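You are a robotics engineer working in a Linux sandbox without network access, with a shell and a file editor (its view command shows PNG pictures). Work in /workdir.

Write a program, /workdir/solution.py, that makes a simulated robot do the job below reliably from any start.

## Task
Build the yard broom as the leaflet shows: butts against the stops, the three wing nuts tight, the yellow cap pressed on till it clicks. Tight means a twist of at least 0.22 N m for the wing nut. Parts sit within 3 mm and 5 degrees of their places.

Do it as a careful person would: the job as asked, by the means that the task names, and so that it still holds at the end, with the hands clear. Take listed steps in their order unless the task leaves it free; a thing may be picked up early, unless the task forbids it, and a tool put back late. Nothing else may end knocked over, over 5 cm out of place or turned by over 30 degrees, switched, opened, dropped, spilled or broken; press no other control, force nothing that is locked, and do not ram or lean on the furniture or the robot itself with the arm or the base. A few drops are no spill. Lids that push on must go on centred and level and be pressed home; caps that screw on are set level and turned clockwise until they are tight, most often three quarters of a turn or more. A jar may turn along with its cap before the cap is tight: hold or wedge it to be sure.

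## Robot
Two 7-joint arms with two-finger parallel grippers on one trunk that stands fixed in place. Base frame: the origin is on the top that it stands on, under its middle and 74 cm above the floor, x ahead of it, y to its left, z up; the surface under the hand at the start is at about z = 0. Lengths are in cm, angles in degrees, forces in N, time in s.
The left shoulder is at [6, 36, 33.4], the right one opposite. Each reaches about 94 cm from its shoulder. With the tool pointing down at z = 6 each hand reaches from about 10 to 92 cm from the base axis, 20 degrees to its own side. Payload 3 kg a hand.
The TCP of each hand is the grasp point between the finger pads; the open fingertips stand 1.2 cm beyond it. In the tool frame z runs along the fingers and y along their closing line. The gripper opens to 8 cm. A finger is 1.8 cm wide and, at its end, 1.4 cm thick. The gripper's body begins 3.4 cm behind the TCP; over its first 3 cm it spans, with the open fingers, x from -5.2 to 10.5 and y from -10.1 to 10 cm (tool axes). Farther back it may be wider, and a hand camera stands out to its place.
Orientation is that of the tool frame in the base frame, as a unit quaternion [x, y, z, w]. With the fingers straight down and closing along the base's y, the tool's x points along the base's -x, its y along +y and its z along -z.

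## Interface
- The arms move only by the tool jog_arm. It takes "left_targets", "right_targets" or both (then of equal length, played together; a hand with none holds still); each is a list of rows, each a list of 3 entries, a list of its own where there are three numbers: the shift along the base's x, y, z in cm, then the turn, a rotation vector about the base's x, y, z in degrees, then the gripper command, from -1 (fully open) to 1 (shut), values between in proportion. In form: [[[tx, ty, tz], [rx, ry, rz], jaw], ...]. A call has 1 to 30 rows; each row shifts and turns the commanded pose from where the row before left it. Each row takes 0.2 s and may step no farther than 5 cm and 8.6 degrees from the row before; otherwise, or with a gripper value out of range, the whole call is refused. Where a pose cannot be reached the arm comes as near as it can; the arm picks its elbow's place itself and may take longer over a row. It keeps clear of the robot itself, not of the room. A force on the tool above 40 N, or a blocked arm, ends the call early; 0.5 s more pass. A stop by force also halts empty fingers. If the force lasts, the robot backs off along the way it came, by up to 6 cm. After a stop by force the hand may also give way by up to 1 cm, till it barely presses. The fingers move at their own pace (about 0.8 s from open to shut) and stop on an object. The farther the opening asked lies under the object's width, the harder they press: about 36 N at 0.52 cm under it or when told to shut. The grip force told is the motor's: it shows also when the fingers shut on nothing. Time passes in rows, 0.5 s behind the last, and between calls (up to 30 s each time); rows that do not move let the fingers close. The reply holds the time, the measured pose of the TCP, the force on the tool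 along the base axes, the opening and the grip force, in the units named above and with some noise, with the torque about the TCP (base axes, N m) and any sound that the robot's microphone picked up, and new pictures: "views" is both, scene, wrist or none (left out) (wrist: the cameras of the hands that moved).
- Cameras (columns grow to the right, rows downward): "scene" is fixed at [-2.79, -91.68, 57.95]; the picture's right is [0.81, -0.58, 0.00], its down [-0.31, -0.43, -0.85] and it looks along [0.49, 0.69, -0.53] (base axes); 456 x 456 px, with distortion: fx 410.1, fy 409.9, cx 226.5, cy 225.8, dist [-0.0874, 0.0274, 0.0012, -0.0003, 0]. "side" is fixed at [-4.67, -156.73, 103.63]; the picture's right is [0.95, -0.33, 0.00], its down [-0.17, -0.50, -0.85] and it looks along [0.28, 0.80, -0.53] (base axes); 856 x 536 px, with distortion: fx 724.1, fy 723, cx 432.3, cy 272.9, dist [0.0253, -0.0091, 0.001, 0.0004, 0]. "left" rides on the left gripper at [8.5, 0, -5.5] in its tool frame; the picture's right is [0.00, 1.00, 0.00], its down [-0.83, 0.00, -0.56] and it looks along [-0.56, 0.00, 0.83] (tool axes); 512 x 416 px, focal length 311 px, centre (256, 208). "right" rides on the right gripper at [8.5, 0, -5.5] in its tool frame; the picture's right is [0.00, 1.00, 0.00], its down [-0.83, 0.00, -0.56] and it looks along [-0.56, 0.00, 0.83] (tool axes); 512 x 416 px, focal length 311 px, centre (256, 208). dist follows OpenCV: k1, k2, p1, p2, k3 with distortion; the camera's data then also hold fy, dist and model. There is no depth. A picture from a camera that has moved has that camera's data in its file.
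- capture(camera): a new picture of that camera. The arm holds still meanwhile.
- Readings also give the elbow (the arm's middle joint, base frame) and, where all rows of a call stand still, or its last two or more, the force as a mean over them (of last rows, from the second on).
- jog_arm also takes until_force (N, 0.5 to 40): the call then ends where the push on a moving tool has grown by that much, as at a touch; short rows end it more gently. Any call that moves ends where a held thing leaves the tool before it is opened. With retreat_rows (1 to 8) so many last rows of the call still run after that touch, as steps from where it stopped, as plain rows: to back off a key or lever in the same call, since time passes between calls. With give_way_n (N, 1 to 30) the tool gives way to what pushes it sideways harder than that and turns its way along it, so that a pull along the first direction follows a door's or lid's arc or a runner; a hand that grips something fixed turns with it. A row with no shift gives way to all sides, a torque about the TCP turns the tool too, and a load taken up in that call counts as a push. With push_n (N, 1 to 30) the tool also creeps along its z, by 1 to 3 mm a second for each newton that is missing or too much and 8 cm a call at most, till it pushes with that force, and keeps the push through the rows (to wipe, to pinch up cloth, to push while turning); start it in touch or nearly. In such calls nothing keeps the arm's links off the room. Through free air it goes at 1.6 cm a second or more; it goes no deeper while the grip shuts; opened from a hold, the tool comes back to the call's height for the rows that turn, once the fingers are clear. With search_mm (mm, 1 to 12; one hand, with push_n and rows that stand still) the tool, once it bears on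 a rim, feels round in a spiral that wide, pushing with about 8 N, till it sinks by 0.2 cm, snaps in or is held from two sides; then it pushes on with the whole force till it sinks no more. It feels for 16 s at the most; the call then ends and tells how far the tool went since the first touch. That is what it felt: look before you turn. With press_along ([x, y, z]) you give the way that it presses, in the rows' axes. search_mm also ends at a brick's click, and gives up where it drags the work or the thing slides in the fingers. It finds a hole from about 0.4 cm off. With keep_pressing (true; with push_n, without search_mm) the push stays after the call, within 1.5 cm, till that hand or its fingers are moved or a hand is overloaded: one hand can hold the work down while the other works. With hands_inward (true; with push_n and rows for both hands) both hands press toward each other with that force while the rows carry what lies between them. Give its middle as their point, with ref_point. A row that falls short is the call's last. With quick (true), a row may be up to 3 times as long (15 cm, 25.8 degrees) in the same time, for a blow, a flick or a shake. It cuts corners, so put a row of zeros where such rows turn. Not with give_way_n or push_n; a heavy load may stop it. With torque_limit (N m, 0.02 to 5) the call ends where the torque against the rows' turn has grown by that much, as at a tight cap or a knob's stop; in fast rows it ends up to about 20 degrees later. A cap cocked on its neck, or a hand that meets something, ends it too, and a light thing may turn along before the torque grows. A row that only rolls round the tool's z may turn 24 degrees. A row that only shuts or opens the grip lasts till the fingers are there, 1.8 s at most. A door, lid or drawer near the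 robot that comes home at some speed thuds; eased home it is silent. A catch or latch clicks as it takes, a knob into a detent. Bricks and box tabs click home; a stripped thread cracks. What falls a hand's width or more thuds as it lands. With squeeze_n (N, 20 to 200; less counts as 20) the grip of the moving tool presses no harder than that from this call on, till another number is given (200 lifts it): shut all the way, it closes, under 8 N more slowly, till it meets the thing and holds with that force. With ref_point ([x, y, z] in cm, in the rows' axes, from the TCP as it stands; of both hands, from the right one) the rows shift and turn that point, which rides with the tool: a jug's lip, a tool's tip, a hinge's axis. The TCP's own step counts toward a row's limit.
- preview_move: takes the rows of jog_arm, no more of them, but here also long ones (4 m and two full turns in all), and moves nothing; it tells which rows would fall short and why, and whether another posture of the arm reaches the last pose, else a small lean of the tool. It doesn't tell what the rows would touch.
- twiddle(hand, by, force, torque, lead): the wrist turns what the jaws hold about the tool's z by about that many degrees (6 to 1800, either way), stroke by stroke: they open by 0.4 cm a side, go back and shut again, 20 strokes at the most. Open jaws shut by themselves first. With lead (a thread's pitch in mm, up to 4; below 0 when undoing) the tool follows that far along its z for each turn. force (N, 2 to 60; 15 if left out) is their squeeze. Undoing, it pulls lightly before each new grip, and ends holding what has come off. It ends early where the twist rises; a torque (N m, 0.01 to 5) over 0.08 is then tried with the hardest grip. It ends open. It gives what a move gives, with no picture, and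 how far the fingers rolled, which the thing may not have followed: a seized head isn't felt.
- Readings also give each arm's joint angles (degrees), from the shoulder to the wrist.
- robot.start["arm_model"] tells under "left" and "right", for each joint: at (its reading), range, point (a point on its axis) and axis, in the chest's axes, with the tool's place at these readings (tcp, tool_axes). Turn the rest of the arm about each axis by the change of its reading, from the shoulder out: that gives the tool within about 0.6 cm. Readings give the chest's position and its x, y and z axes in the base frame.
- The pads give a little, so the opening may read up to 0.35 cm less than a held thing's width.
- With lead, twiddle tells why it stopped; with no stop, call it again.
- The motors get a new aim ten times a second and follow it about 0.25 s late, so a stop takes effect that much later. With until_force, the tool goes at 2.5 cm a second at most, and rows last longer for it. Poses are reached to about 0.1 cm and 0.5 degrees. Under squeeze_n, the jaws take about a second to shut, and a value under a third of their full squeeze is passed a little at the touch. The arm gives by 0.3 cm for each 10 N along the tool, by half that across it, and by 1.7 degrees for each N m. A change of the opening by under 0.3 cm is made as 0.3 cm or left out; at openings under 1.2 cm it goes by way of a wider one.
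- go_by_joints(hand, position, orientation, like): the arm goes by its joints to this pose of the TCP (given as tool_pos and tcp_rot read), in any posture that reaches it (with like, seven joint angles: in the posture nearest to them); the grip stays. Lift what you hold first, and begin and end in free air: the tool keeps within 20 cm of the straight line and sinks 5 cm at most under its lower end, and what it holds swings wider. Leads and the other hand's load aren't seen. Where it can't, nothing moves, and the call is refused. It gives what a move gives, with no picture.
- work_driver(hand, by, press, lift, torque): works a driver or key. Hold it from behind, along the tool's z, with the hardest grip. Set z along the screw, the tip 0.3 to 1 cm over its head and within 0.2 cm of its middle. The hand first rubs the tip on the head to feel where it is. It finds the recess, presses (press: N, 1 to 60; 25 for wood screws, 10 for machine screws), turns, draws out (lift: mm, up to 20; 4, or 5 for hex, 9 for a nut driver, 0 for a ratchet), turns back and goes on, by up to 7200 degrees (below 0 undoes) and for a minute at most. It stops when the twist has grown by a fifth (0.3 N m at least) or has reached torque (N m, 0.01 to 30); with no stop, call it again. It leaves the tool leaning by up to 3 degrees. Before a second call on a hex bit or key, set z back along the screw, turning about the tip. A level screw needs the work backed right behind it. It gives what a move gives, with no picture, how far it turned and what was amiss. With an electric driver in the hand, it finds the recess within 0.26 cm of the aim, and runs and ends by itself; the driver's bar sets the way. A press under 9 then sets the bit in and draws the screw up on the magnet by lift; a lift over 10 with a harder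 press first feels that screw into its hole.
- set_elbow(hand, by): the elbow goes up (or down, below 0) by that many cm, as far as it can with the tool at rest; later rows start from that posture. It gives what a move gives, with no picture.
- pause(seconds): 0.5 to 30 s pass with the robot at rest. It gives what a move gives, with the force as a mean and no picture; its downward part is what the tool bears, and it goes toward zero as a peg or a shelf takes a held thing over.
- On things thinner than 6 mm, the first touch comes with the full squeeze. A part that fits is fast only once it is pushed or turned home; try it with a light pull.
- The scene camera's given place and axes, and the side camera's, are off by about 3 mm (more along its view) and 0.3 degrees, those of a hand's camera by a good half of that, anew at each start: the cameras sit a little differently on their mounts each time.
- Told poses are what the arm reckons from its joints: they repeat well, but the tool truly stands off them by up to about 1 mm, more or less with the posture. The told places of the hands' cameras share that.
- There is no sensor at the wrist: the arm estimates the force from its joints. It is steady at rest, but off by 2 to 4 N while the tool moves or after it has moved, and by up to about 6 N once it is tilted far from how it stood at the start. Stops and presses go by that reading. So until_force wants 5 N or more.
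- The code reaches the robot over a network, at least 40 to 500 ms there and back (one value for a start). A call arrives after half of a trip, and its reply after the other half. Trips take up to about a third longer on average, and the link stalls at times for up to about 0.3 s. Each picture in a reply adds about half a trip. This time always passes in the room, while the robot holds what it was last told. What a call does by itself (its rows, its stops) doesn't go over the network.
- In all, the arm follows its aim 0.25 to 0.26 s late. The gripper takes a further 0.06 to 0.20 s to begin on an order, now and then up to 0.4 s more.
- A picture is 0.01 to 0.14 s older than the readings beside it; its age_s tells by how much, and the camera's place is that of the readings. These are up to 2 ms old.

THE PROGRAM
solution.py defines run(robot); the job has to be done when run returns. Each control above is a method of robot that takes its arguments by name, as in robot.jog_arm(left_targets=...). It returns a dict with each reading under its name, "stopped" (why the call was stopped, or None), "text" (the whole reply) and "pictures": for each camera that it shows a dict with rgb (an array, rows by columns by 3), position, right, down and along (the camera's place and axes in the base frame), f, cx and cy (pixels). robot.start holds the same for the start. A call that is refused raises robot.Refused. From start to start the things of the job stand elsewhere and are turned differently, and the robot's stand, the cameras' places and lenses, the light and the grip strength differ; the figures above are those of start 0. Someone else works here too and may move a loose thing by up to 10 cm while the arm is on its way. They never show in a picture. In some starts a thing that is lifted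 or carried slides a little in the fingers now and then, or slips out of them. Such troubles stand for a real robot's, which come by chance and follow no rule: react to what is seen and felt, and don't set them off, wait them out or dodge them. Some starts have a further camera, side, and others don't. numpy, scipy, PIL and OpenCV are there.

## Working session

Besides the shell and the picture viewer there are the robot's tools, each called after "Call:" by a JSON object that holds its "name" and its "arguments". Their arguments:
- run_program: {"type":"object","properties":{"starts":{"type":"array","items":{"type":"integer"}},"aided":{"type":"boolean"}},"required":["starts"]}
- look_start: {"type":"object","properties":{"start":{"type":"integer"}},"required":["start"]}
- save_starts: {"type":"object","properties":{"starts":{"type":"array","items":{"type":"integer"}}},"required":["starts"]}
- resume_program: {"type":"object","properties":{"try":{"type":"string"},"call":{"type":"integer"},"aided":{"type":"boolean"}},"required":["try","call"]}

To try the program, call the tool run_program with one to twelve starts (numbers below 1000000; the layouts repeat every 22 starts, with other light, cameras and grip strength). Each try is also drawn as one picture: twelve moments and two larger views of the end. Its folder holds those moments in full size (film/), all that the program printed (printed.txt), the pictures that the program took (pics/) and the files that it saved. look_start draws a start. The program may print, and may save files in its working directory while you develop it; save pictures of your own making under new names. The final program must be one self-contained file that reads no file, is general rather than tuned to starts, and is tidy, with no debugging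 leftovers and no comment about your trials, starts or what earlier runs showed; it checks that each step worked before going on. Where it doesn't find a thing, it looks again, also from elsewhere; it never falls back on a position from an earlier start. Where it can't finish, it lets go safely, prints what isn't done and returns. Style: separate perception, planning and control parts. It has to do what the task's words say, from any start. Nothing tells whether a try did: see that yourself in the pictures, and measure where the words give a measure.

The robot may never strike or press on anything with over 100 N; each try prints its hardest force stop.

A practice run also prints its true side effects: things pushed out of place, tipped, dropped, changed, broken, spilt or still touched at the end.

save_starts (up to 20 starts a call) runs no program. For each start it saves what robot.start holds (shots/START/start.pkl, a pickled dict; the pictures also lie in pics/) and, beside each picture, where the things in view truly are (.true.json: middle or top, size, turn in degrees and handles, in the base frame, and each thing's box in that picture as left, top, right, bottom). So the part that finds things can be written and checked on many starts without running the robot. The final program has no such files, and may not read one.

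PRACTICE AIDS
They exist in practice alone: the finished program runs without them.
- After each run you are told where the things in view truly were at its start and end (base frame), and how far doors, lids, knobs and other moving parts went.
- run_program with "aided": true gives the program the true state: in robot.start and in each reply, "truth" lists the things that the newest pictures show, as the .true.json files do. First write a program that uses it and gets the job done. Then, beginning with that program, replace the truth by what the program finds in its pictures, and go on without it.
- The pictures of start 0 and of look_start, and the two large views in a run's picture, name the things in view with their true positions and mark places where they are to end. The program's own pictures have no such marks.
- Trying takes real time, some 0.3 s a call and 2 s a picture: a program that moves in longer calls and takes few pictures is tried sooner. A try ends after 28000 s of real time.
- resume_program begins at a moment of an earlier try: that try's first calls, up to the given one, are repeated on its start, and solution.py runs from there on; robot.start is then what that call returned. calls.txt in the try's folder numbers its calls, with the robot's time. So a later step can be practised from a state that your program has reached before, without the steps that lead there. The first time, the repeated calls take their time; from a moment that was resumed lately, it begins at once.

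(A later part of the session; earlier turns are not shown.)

```bash
cd /workdir; cat src/p30*.py
```

```text
TABLE = np.array([(-6.0, -85.0), (84.0, 100.0)])
# How far a fit may stray, in shift and turn, by what the thing lies on.
ON_TABLE, RAISED, FALLEN = (1, 1, 0.02, 0, 0, 4), (1, 1, 0.2, 0.7, 0.7, 4), (1, 1, 0.5, 3, 3, 4)
FINE = (4, 3, 2, 1.5)
BUNDLE_REST = Pose(BUTT_RADIUS * EZ, turn(-1.0 * EY))


class Spot(Pose):
    """The place of a small part that shows there, but not how it lies."""


class TopView:
    """Pictures laid together as if seen from straight above, true at the height z."""

    def __init__(self, views, z, step=0.4):
        corners = np.vstack([view.on_level([(0, 0), (511, 0), (0, 415), (511, 415)], 0.0) for view in views])
        low, high = np.clip([corners[:, :2].min(0), corners[:, :2].max(0)], *TABLE)
        xs, ys = (np.arange(a, b + 2 * step, step) for a, b in zip(low, high))
        self.views, self.step = views, step
        self.points = np.stack(np.meshgrid(xs, ys, [z]), -1)[:, :, 0]
        self.pixels = [view.project(self.points) for view in views]
        self.shown = np.array([view.shows(pixels) for view, pixels in zip(views, self.pixels)])

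    def mean(self, image_of):
        """Per cell, the mean over the views that show it; zero where none does."""
        values = [view.sample(np.float32(image_of(view)), pixels) for view, pixels in zip(self.views, self.pixels)]
        return np.float32((values * self.shown).sum(0) / np.maximum(self.shown.sum(0), 1))

    def evidence(self, colour):
        return self.mean(lambda view: 2.0 * view.mask(colour) - 1)

    def peaks(self, scores, least, apart, most=16):
        """The cells with the highest scores, best first, none closer to another than apart."""
        scores, found = scores.copy(), []
        while scores.max() > least and len(found) < most:
            cell = np.unravel_index(np.argmax(scores), scores.shape)
            found.append(cell)
            scores[np.linalg.norm(self.points - self.points[cell], axis=-1) < apart] = -1
        return found

    def matches(self, stencil, yaws, least, apart):
        """Poses where a stencil fits. It lists (colour, polygon of that colour, polygon of its surround)."""
        size = int(max(np.linalg.norm(outer, axis=1).max() for _, _, outer in stencil) / self.step) + 1
        maps = [self.evidence(colour) for colour, _, _ in stencil]
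        best, best_yaw = np.full((2, *maps[0].shape), -1.0)
        for yaw in yaws:
            scores, to_cells = 0, turn(yaw * EZ)[:2, :2].T / self.step
            for evidence, (_, *polygons) in zip(maps, stencil):
                inner, outer = (cv2.fillPoly(np.zeros((2 * size + 1, 2 * size + 1), np.float32),
                                             [np.int32(16 * (corners @ to_cells + size))], 1.0, shift=4)
                                for corners in polygons)
                ring = outer * (1 - inner)
                kernel = (inner / inner.sum() - ring / ring.sum()) / (2 * len(stencil))
                scores = scores + cv2.filter2D(evidence, -1, kernel, borderType=cv2.BORDER_CONSTANT)
            best_yaw[scores > best] = yaw
            best = np.maximum(best, scores)
        return [Pose(self.points[cell], turn(best_yaw[cell] * EZ)) for cell in self.peaks(best, least, apart)]


def good(fits, share):
    """The poses of the fits that meet this share of their edges, best first."""
    return [fit.pose for fit in sorted(fits, key=lambda fit: -fit.share) if fit.share > share]


def half_turned(pose, length=0.0):
    """The pose end for end, of a thing that reaches this far along its x."""
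    return pose @ Pose.flat(length, 0, 0, 180)


def is_upright(pose, axis):
    return pose.R[2, axis] > 0.7


def standing(point, yaw=0.0):
    """The pose of a grip or cap that stands on its mouth."""
    return Pose(point, turn(yaw * EZ) @ turn(-90 * EY))


def lying_nut(spot, yaw, dip=0.0, roll=0.0):
    """The pose of a nut on its side, with the top of its boss over this spot of the floor and its thread along yaw."""
    axes = turn(yaw * EZ) @ turn((90 + dip) * EY) @ turn((90 + roll) * EZ)
    return Pose(spot + BOSS_RADIUS * np.cos(np.radians(dip)) * EZ, axes) @ Pose(-BOSS_HEIGHT * EZ)


def nut_rest(pose, floor=0.0):
    """How a nut comes to rest from this pose: on its base, on the side of its boss, or on boss and wings."""
    if is_upright(pose, 2):
        return Pose.flat(*pose.p[:2], floor, pose.yaw)
    return lying_nut((*pose(BOSS_HEIGHT * EZ)[:2], floor), heading(pose.R[:, 2]), NUT_DIP * (pose.R[2, 2] < -0.25))


def fit_fallen(shape, guess, views, middle):
    """The best fit, with its height and tilt left free, of a thing that may lie on top of others."""
    centre = guess(middle)
    toward = views[-1].eye.p - centre
    lifts = np.outer((0.0, 1.0, 2.0, 3.2), toward / toward[2])
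    return max((fit_pose(shape, guess.shifted(lift), views, FALLEN, (12, 8, 5, 3, 2, 1.5), Pose(centre + lift, guess.R))
                for lift in lifts), key=lambda fit: fit.share)


def fit_lying(shape, guess, views, middle=(0, 0, 0), slack=ON_TABLE):
    """The fit of a thing that lies flat or else, where that fits far better, on top of other things."""
    flat = fit_pose(shape, guess, views, slack)
    if flat.share > 0.65 or len(views) > 3:
        return flat
    return max(flat, fit_fallen(shape, guess, views, middle), key=lambda fit: fit.share + 0.12 * (fit is flat))


def within(corners, points):
    """Which of these points lie in a convex polygon whose corners run anticlockwise."""
    sides, offsets = np.roll(corners, -1, axis=0) - corners, np.asarray(points)[..., None, :2] - corners
    return np.all(sides[:, 0] * offsets[..., 1] > sides[:, 1] * offsets[..., 0], axis=-1)


def share_of(colour, points, views):
    """The share of these points that the views show in this colour."""
    votes = np.concatenate([view.sample(view.mask(colour), view.project(points))[view.shows(view.project(points))]
                            for view in views])
    return float(votes.mean()) if len(votes) else 0.0


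def has_ribs(pose, views):
    """Tell a shell from a cover by how much the picture varies where the ribs are."""
    spots = pose([(x, side * y, 1.2) for x in np.arange(-6.6, -1, 0.4) for y in np.arange(6.6, 9, 0.1)
                  for side in (1, -1)])
    slopes = [0.0]
    for view in views:
        pixels = view.project(spots)
        slope = np.linalg.norm(view.sample(gradient(view, "light", 1.0), pixels), axis=-1)
        slopes.extend((slope / (view.sample(view.cue("light"), pixels) + 1))[view.shows(pixels)])
    return np.median(slopes) > 0.021


def find_plates(views, ribbed):
    stencil = [("blue", OUTLINE * 0.97, OUTLINE * (1.3, 1.2))]
    fits = [fit_lying(shell_shape if ribbed else cover_shape, guess.shifted(-SHELL_FLOOR * EZ), views)
            for guess in TopView(views, SHELL_FLOOR).matches(stencil, range(0, 360, 6), 0.5, 14)]
    return [pose for pose in good(fits, 0.3) if has_ribs(pose, views) == ribbed]


def find_shells(views):
    return find_plates(views, True)


def find_covers(views):
    return find_plates(views, False)


def find_trays(views):
    """The tray shows as the strip of light wood beside the bar."""
    stencil = [("warm", rectangle(3.0, 13.3), rectangle(4.8, 15.0))]
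    fits = [best_fit(laden_tray_shape, [pose @ Pose((1.6, 0, -TRAY_TOP)) for pose in (strip, half_turned(strip))],
                     views, ON_TABLE)
            for strip in TopView(views, TRAY_TOP).matches(stencil, range(0, 180, 4), 0.45, 10)[:5]]
    wood = np.array([(x, y, TRAY_TOP) for x in (-4.3, -0.5, 0.5) for y in range(-12, 13)])
    return [pose for pose in good(fits, 0.4)
            if share_of("warm", pose(wood), views) - share_of("brown", pose(wood), views) > 0.45][:1]


def find_bars(views):
    """The bar shows as a strip that lacks the colour of the tray, or is lighter than the table."""
    fits = []
    for colour, z in (("plain", BAR_ON_TRAY[2]), ("pale", BAR_THICK), ("pale", BAR_ON_TRAY[2])):
        stencil = [(colour, rectangle(1.1, 11.6), rectangle(2.6, 13.0))]
        fits += [fit_lying(bar_shape, guess, views, slack=(1, 1, 0.3, 0, 0, 4))
                 for guess in TopView(views, z).matches(stencil, range(0, 180, 3), 0.35, 8)[:4]]
    return good(fits, 0.65)[:1]


def on_its_tie(fit, views):
    """A fit of a bundle slid along to where the tie shows, for the sticks look alike all along."""
    xs = np.arange(-1.0, 22.0, 0.1)
    ridge, green = fit.pose([[(x, y, 0.9) for y in (-0.4, 0, 0.4)] for x in xs]), 0
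    for view in views:
        green = green + view.sample(np.float32(view.mask("green")), view.project(ridge)).mean(1) * view.shows(view.project(ridge[:, 1]))
    green = ndimage.uniform_filter1d(green, 17)
    if green.max() < 0.3:
        hidden = not any(view.shows(view.project(fit.pose([(x, 0, 1.0) for x in TIE]))).all() for view in views)
        return fit._replace(share=fit.share * hidden)
    off = xs[np.argmax(green)] - np.mean(TIE)
    return fit if abs(off) < 0.6 else fit._replace(pose=fit.pose @ Pose(off * EX))


def find_bundles(views):
    tie = np.mean(TIE)
    body = np.array([(0, -0.8), (11, -0.8), (35, -1.3), (35, 1.3), (11, 0.8), (0, 0.8)]) - (tie, 0)
    stencil = [("green", rectangle(0.7, 0.8), rectangle(2.0, 1.0)),
               ("warm", body, rectangle(19.0, 2.0, (BUNDLE_LENGTH / 2 - tie, 0)))]
    rest = Pose((-tie, 0, -1.4)) @ BUNDLE_REST
    return good([on_its_tie(fit_lying(bundle_shape, guess @ rest, views, tie * EX, (1, 0.5, 0.02, 0, 0, 2)), views)
                 for guess in TopView(views, 1.4).matches(stencil, range(0, 360, 3), 0.4, 1.8)], 0.35)


def find_handles(views):
    stencil = [("brown", rectangle(16.3, 0.9), rectangle(18.0, 2.6))]
    guesses = [guess @ Pose(-HANDLE_LENGTH / 2 * EX)
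               for guess in TopView(views, HANDLE_RADIUS).matches(stencil, range(0, 180, 3), 0.45, 18)[:1]]
    guesses += [half_turned(guess, HANDLE_LENGTH) for guess in guesses]
    fits = [fit_lying(handle_shape, guess, views, HANDLE_LENGTH / 2 * EX) for guess in guesses]
    return good([fit._replace(share=0.75 * fit.share + 0.25 * fit.ends) for fit in fits], 0.48)[:1]


def on_its_hole(handle, view):
    """A handle's pose slid along to where its hole shows, and how far it lies rolled; on its side, if the hole does not show."""
    disc, ring = (arc((HANDLE_HOLE, 0, HANDLE_FLAT), radius, 12, "").points for radius in (0.2, 0.5))
    slides, rolls = np.arange(-1.5, 1.51, 0.05), np.arange(-62, 63, 2)
    points = np.array([np.vstack([disc, ring]) @ turn(roll * EX).T for roll in rolls]) + slides[:, None, None, None] * EX
    shades = np.log(view.sample(view.cue("light"), view.project(handle(points))) + 6)
    contrasts = np.sort(shades[..., 12:])[..., :4].mean(-1) - shades[..., :12].mean(-1)
    if contrasts.max() < 0.35:
        return handle, 90.0
    slide, roll = ndimage.center_of_mass(np.maximum(contrasts - 0.8 * contrasts.max(), 0))
    return handle @ Pose((slides[0] + 0.05 * slide) * EX), rolls[0] + 2.0 * roll


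def grip_contrast(pose, views):
    """How much darker a grip at this pose is than what lies beside it, as a logarithm. Beside wood, even the table is dark."""
    contrasts = []
    for view in views:
        side = eye_axes(pose.p, pose.R[:, 0], view.eye.p)[1]
        pixels = view.project(pose(np.outer(np.arange(1, 11), EX)) + np.outer((-0.8, 0, 0.8, -2.1, 2.1), side)[:, None])
        pixels = pixels[:, view.shows(pixels).all(0)]
        if pixels.size:
            shades, wood = np.log(view.sample(view.cue("light"), pixels) + 6), view.sample(view.mask("warm"), pixels[3:])
            contrasts.extend((shades[3:] - 0.6 * wood).mean(0) - np.median(shades[:3], axis=0))
    return np.median(contrasts) if contrasts else 0.0


def darkness(view):
    shade = np.log(view.cue("light") + 6)
    return np.clip(np.percentile(shade, 70) - shade, 0, 1.6)


def find_grips(views):
    """A standing grip is dark at every height over one spot; a lying one is a dark strip."""
    layers, fits = [TopView(views, z) for z in (GRIP_RADIUS, 4.0, 6.5, 9.5)], []
    top, dark = layers[0], np.min([layer.mean(darkness) for layer in layers], axis=0)
    guesses = [standing(top.points[cell] * (1, 1, 0))
               for cell in top.peaks(cv2.blur(dark, (5, 5)) - cv2.blur(dark, (17, 17)), 0.2, 3.0, 8)]
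    for colour in ("black", "dusky"):
        guesses += [guess @ Pose(-GRIP_LENGTH / 2 * EX) for guess in
                    top.matches([(colour, rectangle(5.3, 1.2), rectangle(7.0, 3.0))], range(0, 180, 4), 0.45, 6)[:6]]
    for guess in guesses:
        guess, = search_pose(grip_shape, [guess], views, level_shifts(1.2, 0.2), 2.0)
        fits.append(fit_pose(grip_shape, guess, views, (0.02, 1, 1, 0, 0, 0)) if is_upright(guess, 0)
                    else fit_lying(grip_shape, guess, views, GRIP_LENGTH / 2 * EX))
    return good([fit._replace(share=0.55 * fit.share + 0.25 * fit.ends + 0.3 * min(grip_contrast(fit.pose, views), 0.7))
                 for fit in fits], 0.6)


def cap_overlap(pose, views):
    """How well a cap's body is filled with yellow, less the yellow that even its loop leaves out."""
    body = np.vstack([arc(x * EX, CAP_RADIUS, 16, "", e1=EY, e2=EZ).points for x in (0, CAP_BODY)])
    loop = np.vstack([arc(3.3 * EX, 1.0, 12, "", e2=across).points for across in (EY, EZ)])
    scores = []
    for view in views:
        if view.shows(view.project(pose(body))).all():
            inside, allowed, near = (view.outline(pose(points)) for points in (body, loop, body * 3 - (2.3, 0, 0)))
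            yellow = view.mask("yellow")
            filled, stray = np.count_nonzero(yellow & inside), np.count_nonzero(yellow & near & ~(inside | allowed))
            scores.append((filled - stray) / inside.sum())
    return np.mean(scores) if scores else 0.0


def find_caps(views):
    top, fits = TopView(views, CAP_RADIUS, 0.25), []
    for cell in top.peaks(cv2.blur(top.evidence("yellow"), (9, 9)), 0.3, 5.0, 4):
        middle = top.points[cell]
        tries = [fit_pose(cap_shape, standing(middle * (1, 1, 0)), views, (0.02, 0.5, 0.5, 0, 0, 0))]
        tries += [fit_pose(cap_shape, Pose(middle, turn(yaw * EZ)) @ Pose(-1.4 * EX), views, (0.5, 0.5, 0.02, 0, 0, 15))
                  for yaw in range(0, 360, 30)]
        fits.append(max(tries, key=lambda fit: fit.share + 3 * cap_overlap(fit.pose, views)))
    return good(fits, 0.5)[:1]


def specks(view):
    """How much a picture varies both ways, round each pixel that has no colour."""
    shade = cv2.GaussianBlur(np.log(view.cue("light") + 15), (0, 0), 1.0)
    across, down = cv2.Scharr(shade, -1, 1, 0) / 32, cv2.Scharr(shade, -1, 0, 1) / 32
    coloured = view.mask("blue") | view.mask("green") | view.mask("yellow")
    grey = cv2.erode(view.clear & ~coloured, np.ones((5, 5))) * cv2.dilate(view.mask("plain"), np.ones((3, 3)))
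    spread = 0.8 * view.focal / view.eye.p[2]
    a, b, c = (cv2.GaussianBlur(product * grey, (0, 0), spread) for product in (across ** 2, across * down, down ** 2))
    return np.sqrt(np.maximum((a + c) / 2 - np.hypot((a - c) / 2, b), 0) * spread / 6)


def find_specks(views, vacant):
    """Spots where small metal parts may lie, the likeliest first; vacant tells which points count."""
    top = TopView(views, 1.0, 0.3)
    scores = top.mean(specks)
    likely = scores > 0.012
    scores[likely] *= vacant(top.points[likely])
    scores *= scores >= cv2.dilate(scores, np.ones((7, 7)))
    return [top.points[cell] for cell in top.peaks(scores, 0.012, 2.5, 8)]


def find_blots(views, cover):
    """Spots where something that is not blue lies on the cover, which is at this pose."""
    top = TopView(views, cover.p[2] + COVER_THICK + 0.3, 0.2)
    scores = cv2.blur(np.float32((top.evidence("blue") < 0) & within(OUTLINE * 0.98, cover.inv()(top.points))), (7, 7))
    return [top.points[cell] for cell in top.peaks(scores, 0.45, 2.0, 6)]


def find_strays(views, head):
    """Spots where something grey lies on the bundles of a head at this pose. A grey strip is the table between two."""
    def grey_on_fan(view):
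        rows, columns = np.indices(view.clear.shape)
        return view.mask("grey") * within(FAN, head.inv()(view.on_level(np.dstack([columns, rows]), 1.5)))

    top = TopView(views, FAN_TOP, 0.1)
    scores = cv2.blur(top.mean(grey_on_fan), (17, 17))
    scores -= 0.7 * np.max([ndimage.shift(scores, cells * head.R[1::-1, 0], order=0) for cells in (-27, 27)], axis=0)
    blobs = [(np.linalg.norm(top.points - top.points[cell], axis=-1) < 1.2) * np.maximum(scores - 0.8 * scores[cell], 0)
             for cell in top.peaks(scores, 0.42, 3.0, 3)]
    return [np.average(top.points.reshape(-1, 3), axis=0, weights=blob.ravel()) for blob in blobs]


def likeness(shape, fit, core, views):
    """A fit of a metal part, its share weighed by how well the edges' directions agree and its core is grey."""
    agreement = np.mean([edge_scores(shape, fit.pose, view, [(0, 0, 0)], 1.5)[0] for view in views])
    return fit._replace(share=(fit.share + agreement) / 2 * share_of("plain", fit.pose(core), views))


def likeliest(fits, axis):
    """The best of some fits of a small part. One that dips needs a lead, one with its axis as it was known gets one."""
    return max(fits, key=lambda fit: fit.share - 0.06 * (fit.pose.R[2, 2] < -0.25) + 0.1 * (fit.pose.R[:, 2] @ axis > 0.95))


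def fit_nut(spot, floor, views, axis=0 * EZ):
    """The best fit of a nut that stands or lies near this spot, on a floor of this height."""
    spot, yaws, aslant = (*spot[:2], floor), range(0, 360, 15), (0.2, 0.05, 0.2, 2, 6, 8)
    rests = [([Pose.flat(*spot, yaw) for yaw in range(0, 180, 6)], (0.2, 0.2, 0.02, 0, 0, 6)),
             ([lying_nut(spot, yaw, 0, roll) for yaw in yaws for roll in (-16, 0, 16)], aslant),
             ([lying_nut(spot, yaw, NUT_DIP) for yaw in yaws], (0.2, 0.1, 0.2, 1, 6, 3))]
    core = [(side * x, y, z) for side in (1, -1) for x, y, z in
            ((0.35, 0.35, 0.85), (0.35, -0.35, 0.85), (0.9, 0, 0.8), (1.1, 0, 1.1), (1.3, 0, 1.4), (1.3, 0, 1.7))]
    fits = [likeness(nut_shape, fit_pose(nut_shape, guess, views, slack, FINE), core, views) for poses, slack in rests
            for guess in search_pose(nut_shape, poses, views, level_shifts(1.4, 0.1), keep=4)]
    best = likeliest(fits, axis)
    return best._replace(pose=nut_rest(best.pose, floor))


def fit_washer(spot, floor, views, axis=0 * EZ):
    """The best fit of a washer near this spot: on a floor of this height, on a rest of the tray, or leaning."""
    flat = [Pose((*spot[:2], z)) for z in (floor + WASHER_THICK, max(floor + WASHER_THICK, WASHERS_ON_TRAY[0][2]))]
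    tilted = [Pose((*spot[:2], floor + 0.15 + np.sin(np.radians(tilt))), turn(yaw * EZ) @ turn(tilt * EY))
              for tilt in (22, 40) for yaw in range(0, 360, 30)]
    core, best = arc((0, 0, 0), 0.75, 12, "").points, Fit(flat[0], 0.0, 0.0)
    for poses, slack in ((flat, (0.3, 0.3, 0.02, 0, 0, 0)), (tilted, (0.3, 0.3, 0.1, 6, 6, 0))):
        for guess in search_pose(washer_shape, poses, views, level_shifts(1.4, 0.1), keep=2) if best.share < 0.62 else ():
            fit = likeness(washer_shape, fit_pose(washer_shape, guess, views, slack, FINE), core, views)
            best = likeliest([best, fit], axis)
    return best


def fit_from_above(shape, point, view):
    """The best fit of a small round shape near this point."""
    guesses = search_pose(shape, [Pose(point)], [view], level_shifts(0.8, 0.05), 2.0)
    return best_fit(shape, guesses, [view], (0.2, 0.2, 0.3, 0, 0, 0), reaches=FINE)


def wood_along(pose, xs, z, view):
    """Whether a ridge at the height z, in the axes of this pose, shows as wood at these x: from -0.5 to 0.5."""
    pixels = view.project(pose([[(x, y, z) for y in (-0.3, 0, 0.3)] for x in xs]))
    return np.mean((view.sample(np.float32(view.mask("warm")), pixels) - 0.5) * view.shows(pixels), axis=1)


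def butt_gap(pose, view):
    """How far a bundle lies from this pose against the stop; None if it does not show in that groove."""
    if not view.shows(view.project(pose([(x, y, 0) for x in (-1, 6) for y in (-1.3, 1.3)]))).all():
        return None
    xs = np.arange(-2.0, 5.0, 0.05)
    butt = xs[np.argmin(np.cumsum(wood_along(pose, xs, 0.8, view)))]
    fit = fit_pose(bundle_shape, pose @ Pose(butt * EX), [view], (0.2, 0.3, 0.05, 0, 0.2, 1), (6, 4, 3, 2, 1.5))
    gap, aside, _ = pose.inv()(fit.pose.p)
    return gap if fit.share > 0.3 and abs(aside) < 0.4 and -0.3 < gap < 4.0 else None


def fit_spigot(handle, views):
    """The best fit of the handle, which can have swung about its stud, to views of its end."""
    guess, = search_pose(spigot_shape, [handle], views, level_shifts(1.5, 0.05) @ handle.R.T * (1, 1, 0), 2.0)
    end = fit_pose(spigot_shape, guess, views, (0.3, 0.3, 0.15, 0, 0, 0), (9, 6, 4, 3, 2, 1.5))
    tip, along = end.pose(HANDLE_LENGTH * EX), unit(end.pose(HANDLE_LENGTH * EX) - handle.p)
    return end._replace(pose=Pose(tip, swing(handle.R[:, 0], along) @ handle.R) @ Pose(-HANDLE_LENGTH * EX))


def handle_swing(head, view):
    """The angle by which the handle has swung about its stud in a head at this pose."""
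    pivot = head @ Pose(STUDS[2] + (SHELL_FLOOR + HANDLE_FLAT) * EZ)
    poses = [pivot @ Pose.flat(0, 0, 0, yaw) @ Pose(-HANDLE_HOLE * EX) for yaw in np.arange(-4, 4.1, 0.25)]
    guess, = search_pose(shaft_shape, poses, [view], np.zeros((1, 3)))
    fit = fit_pose(shaft_shape, guess, [view], (0, 0.05, 0.3, 0, 0, 2), FINE, Pose(pivot.p, guess.R))
    if fit.share < 0.4:
        raise Trouble("the handle does not show in the head")
    return wrap(fit.pose.yaw - head.yaw)


def fit_cap(handle, view):
    """The best fit of a cap that has been started on the handle."""
    seat = handle @ Pose((HANDLE_LENGTH - 1.0) * EX)
    guess, = search_pose(cap_shape, [seat], [view], level_shifts(1.8, 0.1), 2.0)
    return fit_pose(cap_shape, guess, [view], (0.3, 0.3, 0.1, 0, 0, 1))


def grip_gap(handle, view):
    """How far the grip is from home, by the wood that it leaves bare on either side."""
    xs, gaps = np.arange(HANDLE_STEP - 3.0, HANDLE_LENGTH - 0.1, 0.05), np.arange(-1.0, 14.0, 0.05)
    covered = np.abs(xs - HANDLE_STEP - GRIP_LENGTH / 2 - gaps[:, None]) < GRIP_LENGTH / 2
    misfits = covered @ wood_along(handle, xs, SPIGOT_RADIUS + 0.2, view)
    return gaps[misfits < misfits.min() + 0.6].mean()


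def wing_yaw(point, view):
    """The heading of the wings of a nut that stands at this point."""
    guesses = search_pose(nut_shape, [Pose(point, turn(yaw * EZ)) for yaw in range(0, 180, 4)], [view],
                          level_shifts(0.1, 0.1), keep=3)
    return best_fit(nut_shape, guesses, [view], (0.1, 0.1, 0.1, 0, 0, 4), reaches=FINE).pose.yaw


def find_leaflets(views):
    """The leaflet stands beyond the parts: first the line of its foot, then its place along that."""
    top = TopView(views, 0.0)
    feet = top.matches([("pale", rectangle(1.0, 15.0, (1.0, 0)), rectangle(2.0, 15.0))], range(-20, 21, 2), 0.25, 12)
    fits = []
    for foot in [foot for foot in feet if foot.p[0] > 45][:3]:
        foot = fit_pose(leaflet_shape, foot, views, (1, 0, 0, 0, 0, 3)).pose
        foot, = search_pose(leaflet_shape, [foot], views, np.outer(np.arange(-25, 25, 0.2), foot.R[:, 1]), 2.0)
        fits.append(fit_pose(leaflet_shape, foot, views, ON_TABLE))
    return good(fits, 0.35)[:1]


def find_wall(views, beyond):
    """The y at which the table ends on the left: where the pictures grow lighter all along x."""
    top = TopView(views, 0.0)
    rise = top.mean(lambda view: np.roll(view.cue("light"), -4, 1) / (np.roll(view.cue("light"), 4, 1) + 1) - 1)
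    xs, ys = top.points[0, :, 0], top.points[:, 0, 1]
    rise = np.abs(np.median(rise[:, (xs > 25) & (xs < 75)], axis=1)) * (ys > beyond)
    return ys[np.argmax(rise)] - 1.5 if rise.max() > 0.08 else beyond + 6.0
```

```bash
cd /workdir; cat dev/hooks.py; cat dev/lg.sh; grep -n "^NEXT\|^TROUBLE\|^SEATS\|^ASKEW\|tight after\|^ *refit cover\|^ *broom\|^ *sight" runs/049_start136/log.txt | tail -90 | cut -c1-170
```

```text
# ---------------- dev hooks (not in the final program) ----------------
import sys, pickle, time, os, traceback
np.set_printoptions(precision=2, suppress=True, linewidth=220)
_log = open('log.txt', 'w', buffering=1)
_out, _t0 = sys.stdout, time.time()
def log(*a): print(*a, file=_log)
def fp(p): return f'({p.p[0]:.2f},{p.p[1]:.2f},{p.p[2]:.2f} y{p.yaw:.1f} t{np.degrees(np.arcsin(np.clip(p.R[2,0],-1,1))):.1f},{np.degrees(np.arcsin(np.clip(p.R[2,1],-1,1))):.1f})'
def swivel(r, h):
    sh = np.array([6, 36 if h == 'left' else -36, 33.4]); z = Rotation.from_quat(r[h + '_tcp_rot']).as_matrix()[:, 2]
    hub = np.array(r[h + '_tool_pos']) - 20.7 * z - sh
    return float(np.cross(EZ, unit(hub * (1, 1, 0))) @ (np.array(r[h + '_elbow']) - sh))
class Spy:
    def __init__(s, robot, n0=0): s.r = robot; s.n = n0; s.start = robot.start; s.Refused = robot.Refused
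    def __getattr__(s, name):
        f = getattr(s.r, name)
        def call(**kw):
            r = f(**kw); s.n += 1; s.last = r
            hs = [h for h in ('left', 'right') if h + '_targets' in kw or kw.get('hand') == h]
            opts = {k: v for k, v in kw.items() if not k.endswith('_targets')}
            if name == 'preview_move':
                short = [r.get(h + ' hand would fall short') for h in hs]
                if any(short): log(f'  #{s.n} preview', hs, str(short)[:160])
                return r
            t = ''
            for h in hs:
                q = Rotation.from_matrix(Rotation.from_quat(r[h + '_tcp_rot']).as_matrix() * (-1, 1, -1)).as_euler('ZYX', degrees=True) * (1, -1, 1)
                t += f" {h[0].upper()}{len(kw.get(h + '_targets', []))} {np.array(r[h + '_tool_pos'])} {np.round(q, 1)} F{np.array(r[h + '_wrist_force'])} Mz{r[h + '_moment'][2]} w{r[h + '_width']} e{swivel(r, h):.0f}"
            extra = {k: v for k, v in r.items() if not k.startswith(('left', 'right', 'chest')) and k not in ('text', 'clock', 'pictures', 'stopped', 'truth')}
            log(f"  #{s.n} {r['clock']:.1f}{'' if name == 'jog_arm' else ' ' + name}{t}", opts or '', r['stopped'] or '', extra or '')
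            return r
        return call
_views = []
_look = Hand.look
def _spy_look(self):
    v = _look(self); v.n = self.robot.n
    P = dict(self.reply['pictures'][self.side]); P['rgb'] = np.asarray(P['rgb'], np.uint8)
    P.update(hand=self.side, width=self.width, offset=(self.camera.offset.p, self.camera.offset.R), gains=self.camera.gains, truth=self.reply.get('truth'))
    if SAVE_VIEWS: pickle.dump(P, open(f'v{v.n:04d}.pkl', 'wb'))
    return v
SAVE_VIEWS = True
Hand.look = _spy_look
KINDS = {k.name: k for k in list(globals().values()) if isinstance(k, Kind)}
class _P(pickle.Pickler):
    def persistent_id(s, o):
        if isinstance(o, Kind): return ('kind', o.name)
        if isinstance(o, Spy): return ('robot',)
        if isinstance(o, type) and o.__name__ in globals() and globals()[o.__name__] is o and o.__module__ == Pose.__module__: return ('class', o.__name__)
def save_state(job, name):
    rep = {h: h.reply for h in job.hands}
    for h in job.hands: h.reply = None
    _P(open(f'ck_{name}.pkl', 'wb')).dump(job)
    for h in job.hands: h.reply = rep[h]
    log(f'== checkpoint {name} at call {job.hands[0].robot.n}')
    open('ck.txt', 'a').write(f'{name} {job.hands[0].robot.n}\n')
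def load_state(robot, run, name):
    n = [int(l.split()[1]) for l in open(f'/workdir/runs/{run}/ck.txt') if l.split()[0] == name][-1]
    spy = Spy(robot, n)
    class U(pickle.Unpickler):
        def persistent_load(s, pid): return KINDS[pid[1]] if pid[0] == 'kind' else spy if pid[0] == 'robot' else globals()[pid[1]]
    job = U(open(f'/workdir/runs/{run}/ck_{name}.pkl', 'rb')).load()
    for h in job.hands: h.read(robot.start)
    return job
_survey = Handler.survey
def _spy_survey(self, tour):
    pics = []; _pic = Hand.picture
    def pic(h):
        P = _pic(h); Q = dict(P); Q['rgb'] = np.asarray(Q['rgb'], np.uint8); Q.update(hand=h.side, width=h.width); pics.append(Q); return P
    Hand.picture = pic
    try: return _survey(self, tour)
    finally:
        Hand.picture = _pic
        k0 = len([f for f in os.listdir('.') if f.startswith('sv')])
        for k, Q in enumerate(pics): pickle.dump(Q, open(f'sv{k0 + k}.pkl', 'wb'))
Handler.survey = _spy_survey
def dump_shop(w, name='shop.pkl'):
    pickle.dump(([(t.kind.name, t.pose.p, t.pose.R) for t in w.parts], [(t.kind.name, t.pose.p, t.pose.R) for t in w.fixtures]), open(name, 'wb'))
def checkpoint(job):
    save_state(job, f'p{job.progress():g}'); log('cpu', round(time.process_time()), 'wall', round((time.time() - _t0) / 60))
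class Pause(BaseException): pass
def guarded(job, until=lambda: False):
    advance = Job.advance
    def limited(self):
        if until(): raise Pause()
        return advance(self)
    Job.advance = limited
    try: job.work(); print('done')
    except Pause: print('paused')
    except Exception:
        traceback.print_exc(file=_log); print('FAILED', traceback.format_exc()[-250:]); save_state(job, 'fail')
#!/bin/bash
# lg.sh RUN START FROM TO [width]
sed -n "$3,$4p" /workdir/runs/$1*_start$2/log.txt | grep -v '^    \|\^\^\|~~\|^  File\|^Traceback\|^<run_path' | sed "s/{'views': 'wrist'}/V/; s/{'hand'.*//; s/{'until_force': \([0-9.]*\)}/U\1/; s/  */ /g; s/; another posture of the arm reaches the last pose/;AP/; s/the arm would meet/meet/" | sed "s/ {'hardest.*//; s/ {'stops so far.*//" | cut -c1-${5:-150}
166:NEXT grip left aside [ 33.45  46.73   9.    15.   -55.     0.  ] [64.99 60.26  2.54 30.   28.    0.  ] (72.73,64.73,1.44 y-150.0 t7.0,14.9)
187:NEXT handle left aside [35.78 17.76  1.49 -2.95 -0.    0.  ] [ 34.1   56.62   1.58 -17.95  -0.     0.  ] (18.88,61.55,1.28 y-17.9 t0.0,0.0)
204:NEXT cap right aside [28.04 10.11  1.55 95.54 -0.    0.  ] [22.59 10.71  1.63 50.54 -0.    0.  ] (23.41,11.72,1.48 y-129.5 t0.0,0.0)
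223:NEXT shell right IN [ 33.06  27.75   1.9  269.86  -0.     0.  ] [40.84 18.29  1.92 94.   -0.    0.  ] (41.00,16.00,0.00 y94.0 t0.0,0.0)
244:NEXT bundle left aside [ 26.19 -10.64   1.78 -87.52   1.     0.01] [ 24.01 -10.25   2.08 -87.52  -0.     0.  ] (23.32,5.74,1.48 y-87.5 t0.0,0.0)
264:NEXT bundle left IN [ 31.7   -9.62   1.78 -89.67   1.    -0.01] [ 32.03  -0.31   2.09 -94.45  -0.     0.  ] (33.27,15.64,1.49 y-94.4 t0.0,0.0)
285:SEATS [0.54]
288:NEXT bundle left IN [ 36.72 -11.84   1.78 -89.66   1.    -0.01] [ 35.07  -0.32   2.1  -92.19  -0.     0.  ] (35.68,15.67,1.50 y-92.2 t0.0,0.0)
309:SEATS [0.52, 0.39]
312:NEXT bundle left IN [ 41.37  -9.49   1.78 -89.87   1.    -0.  ] [ 37.92  -0.35   2.1  -89.76  -0.     0.  ] (37.86,15.65,1.50 y-89.8 t0.0,0.0)
333:SEATS [0.53, 0.38, 0.05]
336:NEXT bundle left IN [ 46.17  -9.58   1.78 -89.89   1.    -0.  ] [ 40.81  -0.31   2.1  -87.35  -0.     0.  ] (40.07,15.67,1.50 y-87.4 t0.0,0.0)
357:SEATS [0.55, 0.41, 0.35, 0.06]
360:NEXT bundle left IN [ 50.82  -9.54   1.78 -89.74   1.    -0.  ] [ 43.52  -0.15   2.1  -85.41  -0.     0.  ] (42.24,15.80,1.50 y-85.4 t0.0,0.0)
381:SEATS [0.55, 0.4, 0.42, 0.35, 0.06]
384:NEXT bundle left IN [ 58.83  -3.49   1.78 -90.94   1.     0.02] [ 46.36   0.14   2.1  -83.02  -0.     0.  ] (44.42,16.03,1.50 y-83.0 t0.0,0.0)
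405:SEATS [0.55, 0.41, 0.42, 0.43, 0.36, 0.06]
408:NEXT bundle left IN [ 24.03 -10.6    1.78 -87.11   1.     0.  ] [ 49.21   0.55   2.1  -80.67  -0.     0.  ] (46.61,16.34,1.50 y-80.7 t0.0,0.0)
429:SEATS [0.55, 0.33, 0.41, 0.41, 0.44, 0.36, 0.07]
432:NEXT bundle right aside [14.99  8.45  1.63 87.66 -1.    0.01] [24.34 -1.76  2.08 87.66 -0.    0.  ] (24.64,5.74,1.48 y-92.3 t0.0,0.0)
452:NEXT bundle left IN [ 23.88 -10.18   1.78 -92.64   1.     0.  ] [ 52.02   1.07   2.1  -78.29  -0.     0.  ] (48.77,16.74,1.50 y-78.3 t0.0,0.0)
476:SEATS [0.54, 0.36, 0.41, 0.4, 0.44, 0.35, 0.06, 0.35]
482:SEATS [0.56, 0.36, 0.41, 0.4, 0.44, 0.36, 0.06, 0.35]
500:SEATS [0.02, -0.0, -0.01, 0.01, -0.01, -0.0, 0.01, 0.0]
503:NEXT clamp bar left IN [ 54.87  38.88   2.76 -91.43  -0.     0.  ] [  44.76   11.43    3.2  -176.42   -0.      0.  ] (41.26,11.21,2.70 y93.6 t0.0,0.0)
545:NEXT handle left IN [ 29.31  58.14   1.5  -18.16  -0.     0.  ] [40.59 27.1   1.95 93.48 -0.    0.  ] (41.24,16.32,1.65 y93.5 t0.0,0.0)
580:NEXT cover left IN [44.53 67.18  1.94  7.72 -0.    0.  ] [  44.46   11.52    4.75 -176.3    -0.      0.  ] (41.32,15.24,2.80 y93.7 t0.0,0.0)
588:refit cover (47.93,63.69,-0.01 y-82.3 t0.0,0.0) -> (47.94,63.83,0.00 y-82.2 t0.0,0.0) 1.0 1.0
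610:refit cover (41.32,15.26,2.80 y93.5 t0.0,0.0) -> (41.26,15.31,2.90 y93.3 t0.8,-0.2) 0.97 1.0
614:NEXT washer left IN [49.16 37.05  2.8  -1.5  -0.    0.  ] [  30.96   10.71    4.4  -116.54   -0.      0.  ] (30.96,10.71,3.50 y-116.5 t0.0,0.0)
627:refit cover (41.32,15.26,2.80 y93.5 t0.0,0.0) -> (41.28,15.37,2.80 y93.5 t0.0,-0.0) 1.0 1.0
643:NEXT washer left IN [49.3  42.05  2.8  -1.5  -0.    0.  ] [  52.11   12.12    4.4  -116.49   -0.      0.  ] (52.11,12.12,3.50 y-116.5 t0.0,0.0)
658:refit cover (41.28,15.37,2.80 y93.5 t0.0,0.0) -> (41.32,15.30,2.89 y93.3 t0.8,-0.0) 0.94 1.0
674:refit cover (41.32,15.30,2.80 y93.3 t0.0,0.0) -> (41.33,15.30,2.88 y93.3 t0.7,0.0) 0.94 1.0
690:NEXT washer left IN [49.43 47.05  2.8  -1.5  -0.    0.  ] [  41.08   19.49    4.4  -116.69   -0.      0.  ] (41.08,19.49,3.50 y-116.7 t0.0,0.0)
705:refit cover (41.33,15.30,2.80 y93.3 t0.0,0.0) -> (41.23,15.34,2.73 y93.6 t0.2,0.1) 0.89 0.88
723:NEXT wing nut left IN [49.24 27.98  2.15 -0.62 -0.    0.  ] [30.88 10.77  4.85  3.57 -0.    0.  ] (30.88,10.77,3.50 y-176.4 t0.0,0.0)
736:refit cover (41.23,15.34,2.80 y93.6 t0.0,0.0) -> (41.09,15.26,2.81 y93.6 t1.2,-0.9) 0.84 0.84
790:NEXT wing nut left aside [ 63.    38.64   1.28 -23.17  -0.     0.  ] [ 70.14  54.3    1.28 -23.17  -0.     0.  ] (70.43,53.21,0.70 y-151.2 t-0.0,90.0)
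808:NEXT wing nut left aside [ 69.65  54.79   1.52 -64.62  20.     0.  ] [ 54.42  58.2    2.18  25.38 -48.     0.  ] (54.30,58.14,0.30 y-64.6 t-0.0,22.0)
827:NEXT wing nut left IN [ 54.87  58.24   1.35 -67.97  -0.     0.  ] [  51.92   12.03    4.85 -116.38   -0.      0.  ] (51.92,12.03,3.50 y-116.4 t0.0,0.0)
838:refit cover (41.09,15.26,2.80 y93.6 t0.0,0.0) -> (41.25,15.28,2.80 y93.1 t0.0,0.1) 1.0 1.0
893:NEXT wing nut left aside [62.83 27.74  1.28 15.71 -0.    0.  ] [69.68 54.08  1.28 75.71 -0.    0.  ] (70.36,53.18,0.70 y-156.3 t-0.0,90.0)
911:NEXT wing nut left aside [ 69.68  54.73   1.52 -65.7   20.     0.  ] [ 54.42  58.19   2.18  24.3  -48.    -0.  ] (54.31,58.14,0.30 y-65.7 t-0.0,22.0)
931:NEXT wing nut left IN [ 54.49  58.16   1.35 -64.39  -0.     0.  ] [  41.03   19.47    4.85 -116.91   -0.      0.  ] (41.03,19.47,3.50 y-116.9 t0.0,0.0)
944:refit cover (41.25,15.28,2.80 y93.1 t0.0,0.0) -> (41.20,15.25,2.81 y92.6 t0.1,-0.0) 0.92 1.0
1004:refit cover (41.20,15.25,2.80 y92.6 t0.0,0.0) -> (41.29,15.41,2.81 y91.6 t-0.0,-0.1) 0.99 1.0
1005:ASKEW 0.7471734806434824
1012:refit cover (41.29,15.41,2.80 y91.6 t0.0,0.0) -> (41.00,15.23,2.71 y91.6 t0.2,0.0) 0.97 1.0
1039:refit cover (41.00,15.23,2.80 y91.6 t0.0,0.0) -> (41.22,15.31,2.82 y91.6 t0.0,-0.0) 0.98 1.0
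1040:ASKEW -0.9701740542030848
1045:refit cover (41.22,15.31,2.80 y91.6 t0.0,0.0) -> (40.94,15.21,2.70 y91.6 t0.2,-0.0) 0.97 1.0
1070:refit cover (40.94,15.21,2.80 y91.6 t0.0,0.0) -> (41.19,15.34,2.81 y91.7 t0.1,0.0) 0.98 1.0
1071:ASKEW -0.34364817545429105
1086:refit cover (41.19,15.34,2.80 y91.7 t0.0,0.0) -> (41.00,15.24,2.72 y91.7 t-0.0,-0.1) 1.0 1.0
1100:tight after 2 78.92887588939477 [0.07 0.1  0.18] 1.4 (41.00,15.24,0.00 y91.7 t0.0,0.0)
1105:refit cover (41.00,15.24,2.80 y91.7 t0.0,0.0) -> (40.95,15.17,2.62 y90.4 t0.2,0.7) 0.94 0.97
1122:tight after 2 125.51408289045912 [ 0.09 -0.11 -0.05] 1.29 (40.95,15.17,0.00 y90.4 t0.0,0.0)
1127:refit cover (40.95,15.17,2.80 y90.4 t0.0,0.0) -> (40.90,15.31,2.69 y90.5 t-0.0,-0.1) 1.0 1.0
1141:tight after 2 84.21505555058405 [-0.13 -0.01  0.13] 1.4 (40.90,15.31,0.00 y90.5 t0.0,0.0)
1146:refit cover (40.90,15.31,2.80 y90.5 t0.0,0.0) -> (40.94,15.22,2.71 y90.6 t-0.0,-0.1) 1.0 1.0
1152:tight after 0 7.995143422397433 [-0.29 -0.25  0.14] 1.32 (40.94,15.22,0.00 y90.6 t0.0,0.0)
1157:refit cover (40.94,15.22,2.80 y90.6 t0.0,0.0) -> (40.95,15.20,2.62 y90.6 t0.2,0.3) 0.94 0.98
1165:tight after 0 17.557615524096207 [-0.18 -0.14  0.13] 1.36 (40.95,15.20,0.00 y90.6 t0.0,0.0)
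1171:refit cover (40.95,15.20,2.80 y90.6 t0.0,0.0) -> (40.90,15.21,2.69 y90.6 t-0.0,-0.2) 1.0 1.0
1177:tight after 0 32.18315609519625 [ 0.21 -0.03  0.29] 1.4 (40.90,15.21,0.00 y90.6 t0.0,0.0)
1191:refit cover (40.90,15.21,2.80 y90.6 t0.0,0.0) -> (41.07,15.31,2.74 y90.5 t0.1,-0.1) 0.97 1.0
1199:NEXT grip left IN [  66.69   63.39    1.57 -150.03   -0.      0.  ] [39.33 42.98  1.75 93.55 -0.    0.  ] (39.71,36.99,1.65 y93.5 t0.0,0.0)
1215:refit cover (41.01,15.94,2.80 y93.5 t0.0,0.0) -> (40.67,15.84,2.64 y93.6 t0.0,0.0) 0.95 1.0
1252:NEXT cap left IN [  22.73   10.91    1.55 -129.88   -0.      0.  ] [38.55 49.16  1.8  93.65 -0.    0.  ] (38.63,47.86,1.65 y93.6 t0.0,0.0)
1272:refit cover (40.68,15.83,2.80 y93.6 t0.0,0.0) -> (40.65,15.87,2.64 y93.8 t-0.1,-0.0) 0.96 1.0
1325:refit cover (40.89,15.05,2.80 y93.8 t0.0,0.0) -> (41.22,15.22,2.80 y94.1 t-0.0,0.1) 0.99 1.0
1326:ASKEW -0.1995027942595584
```

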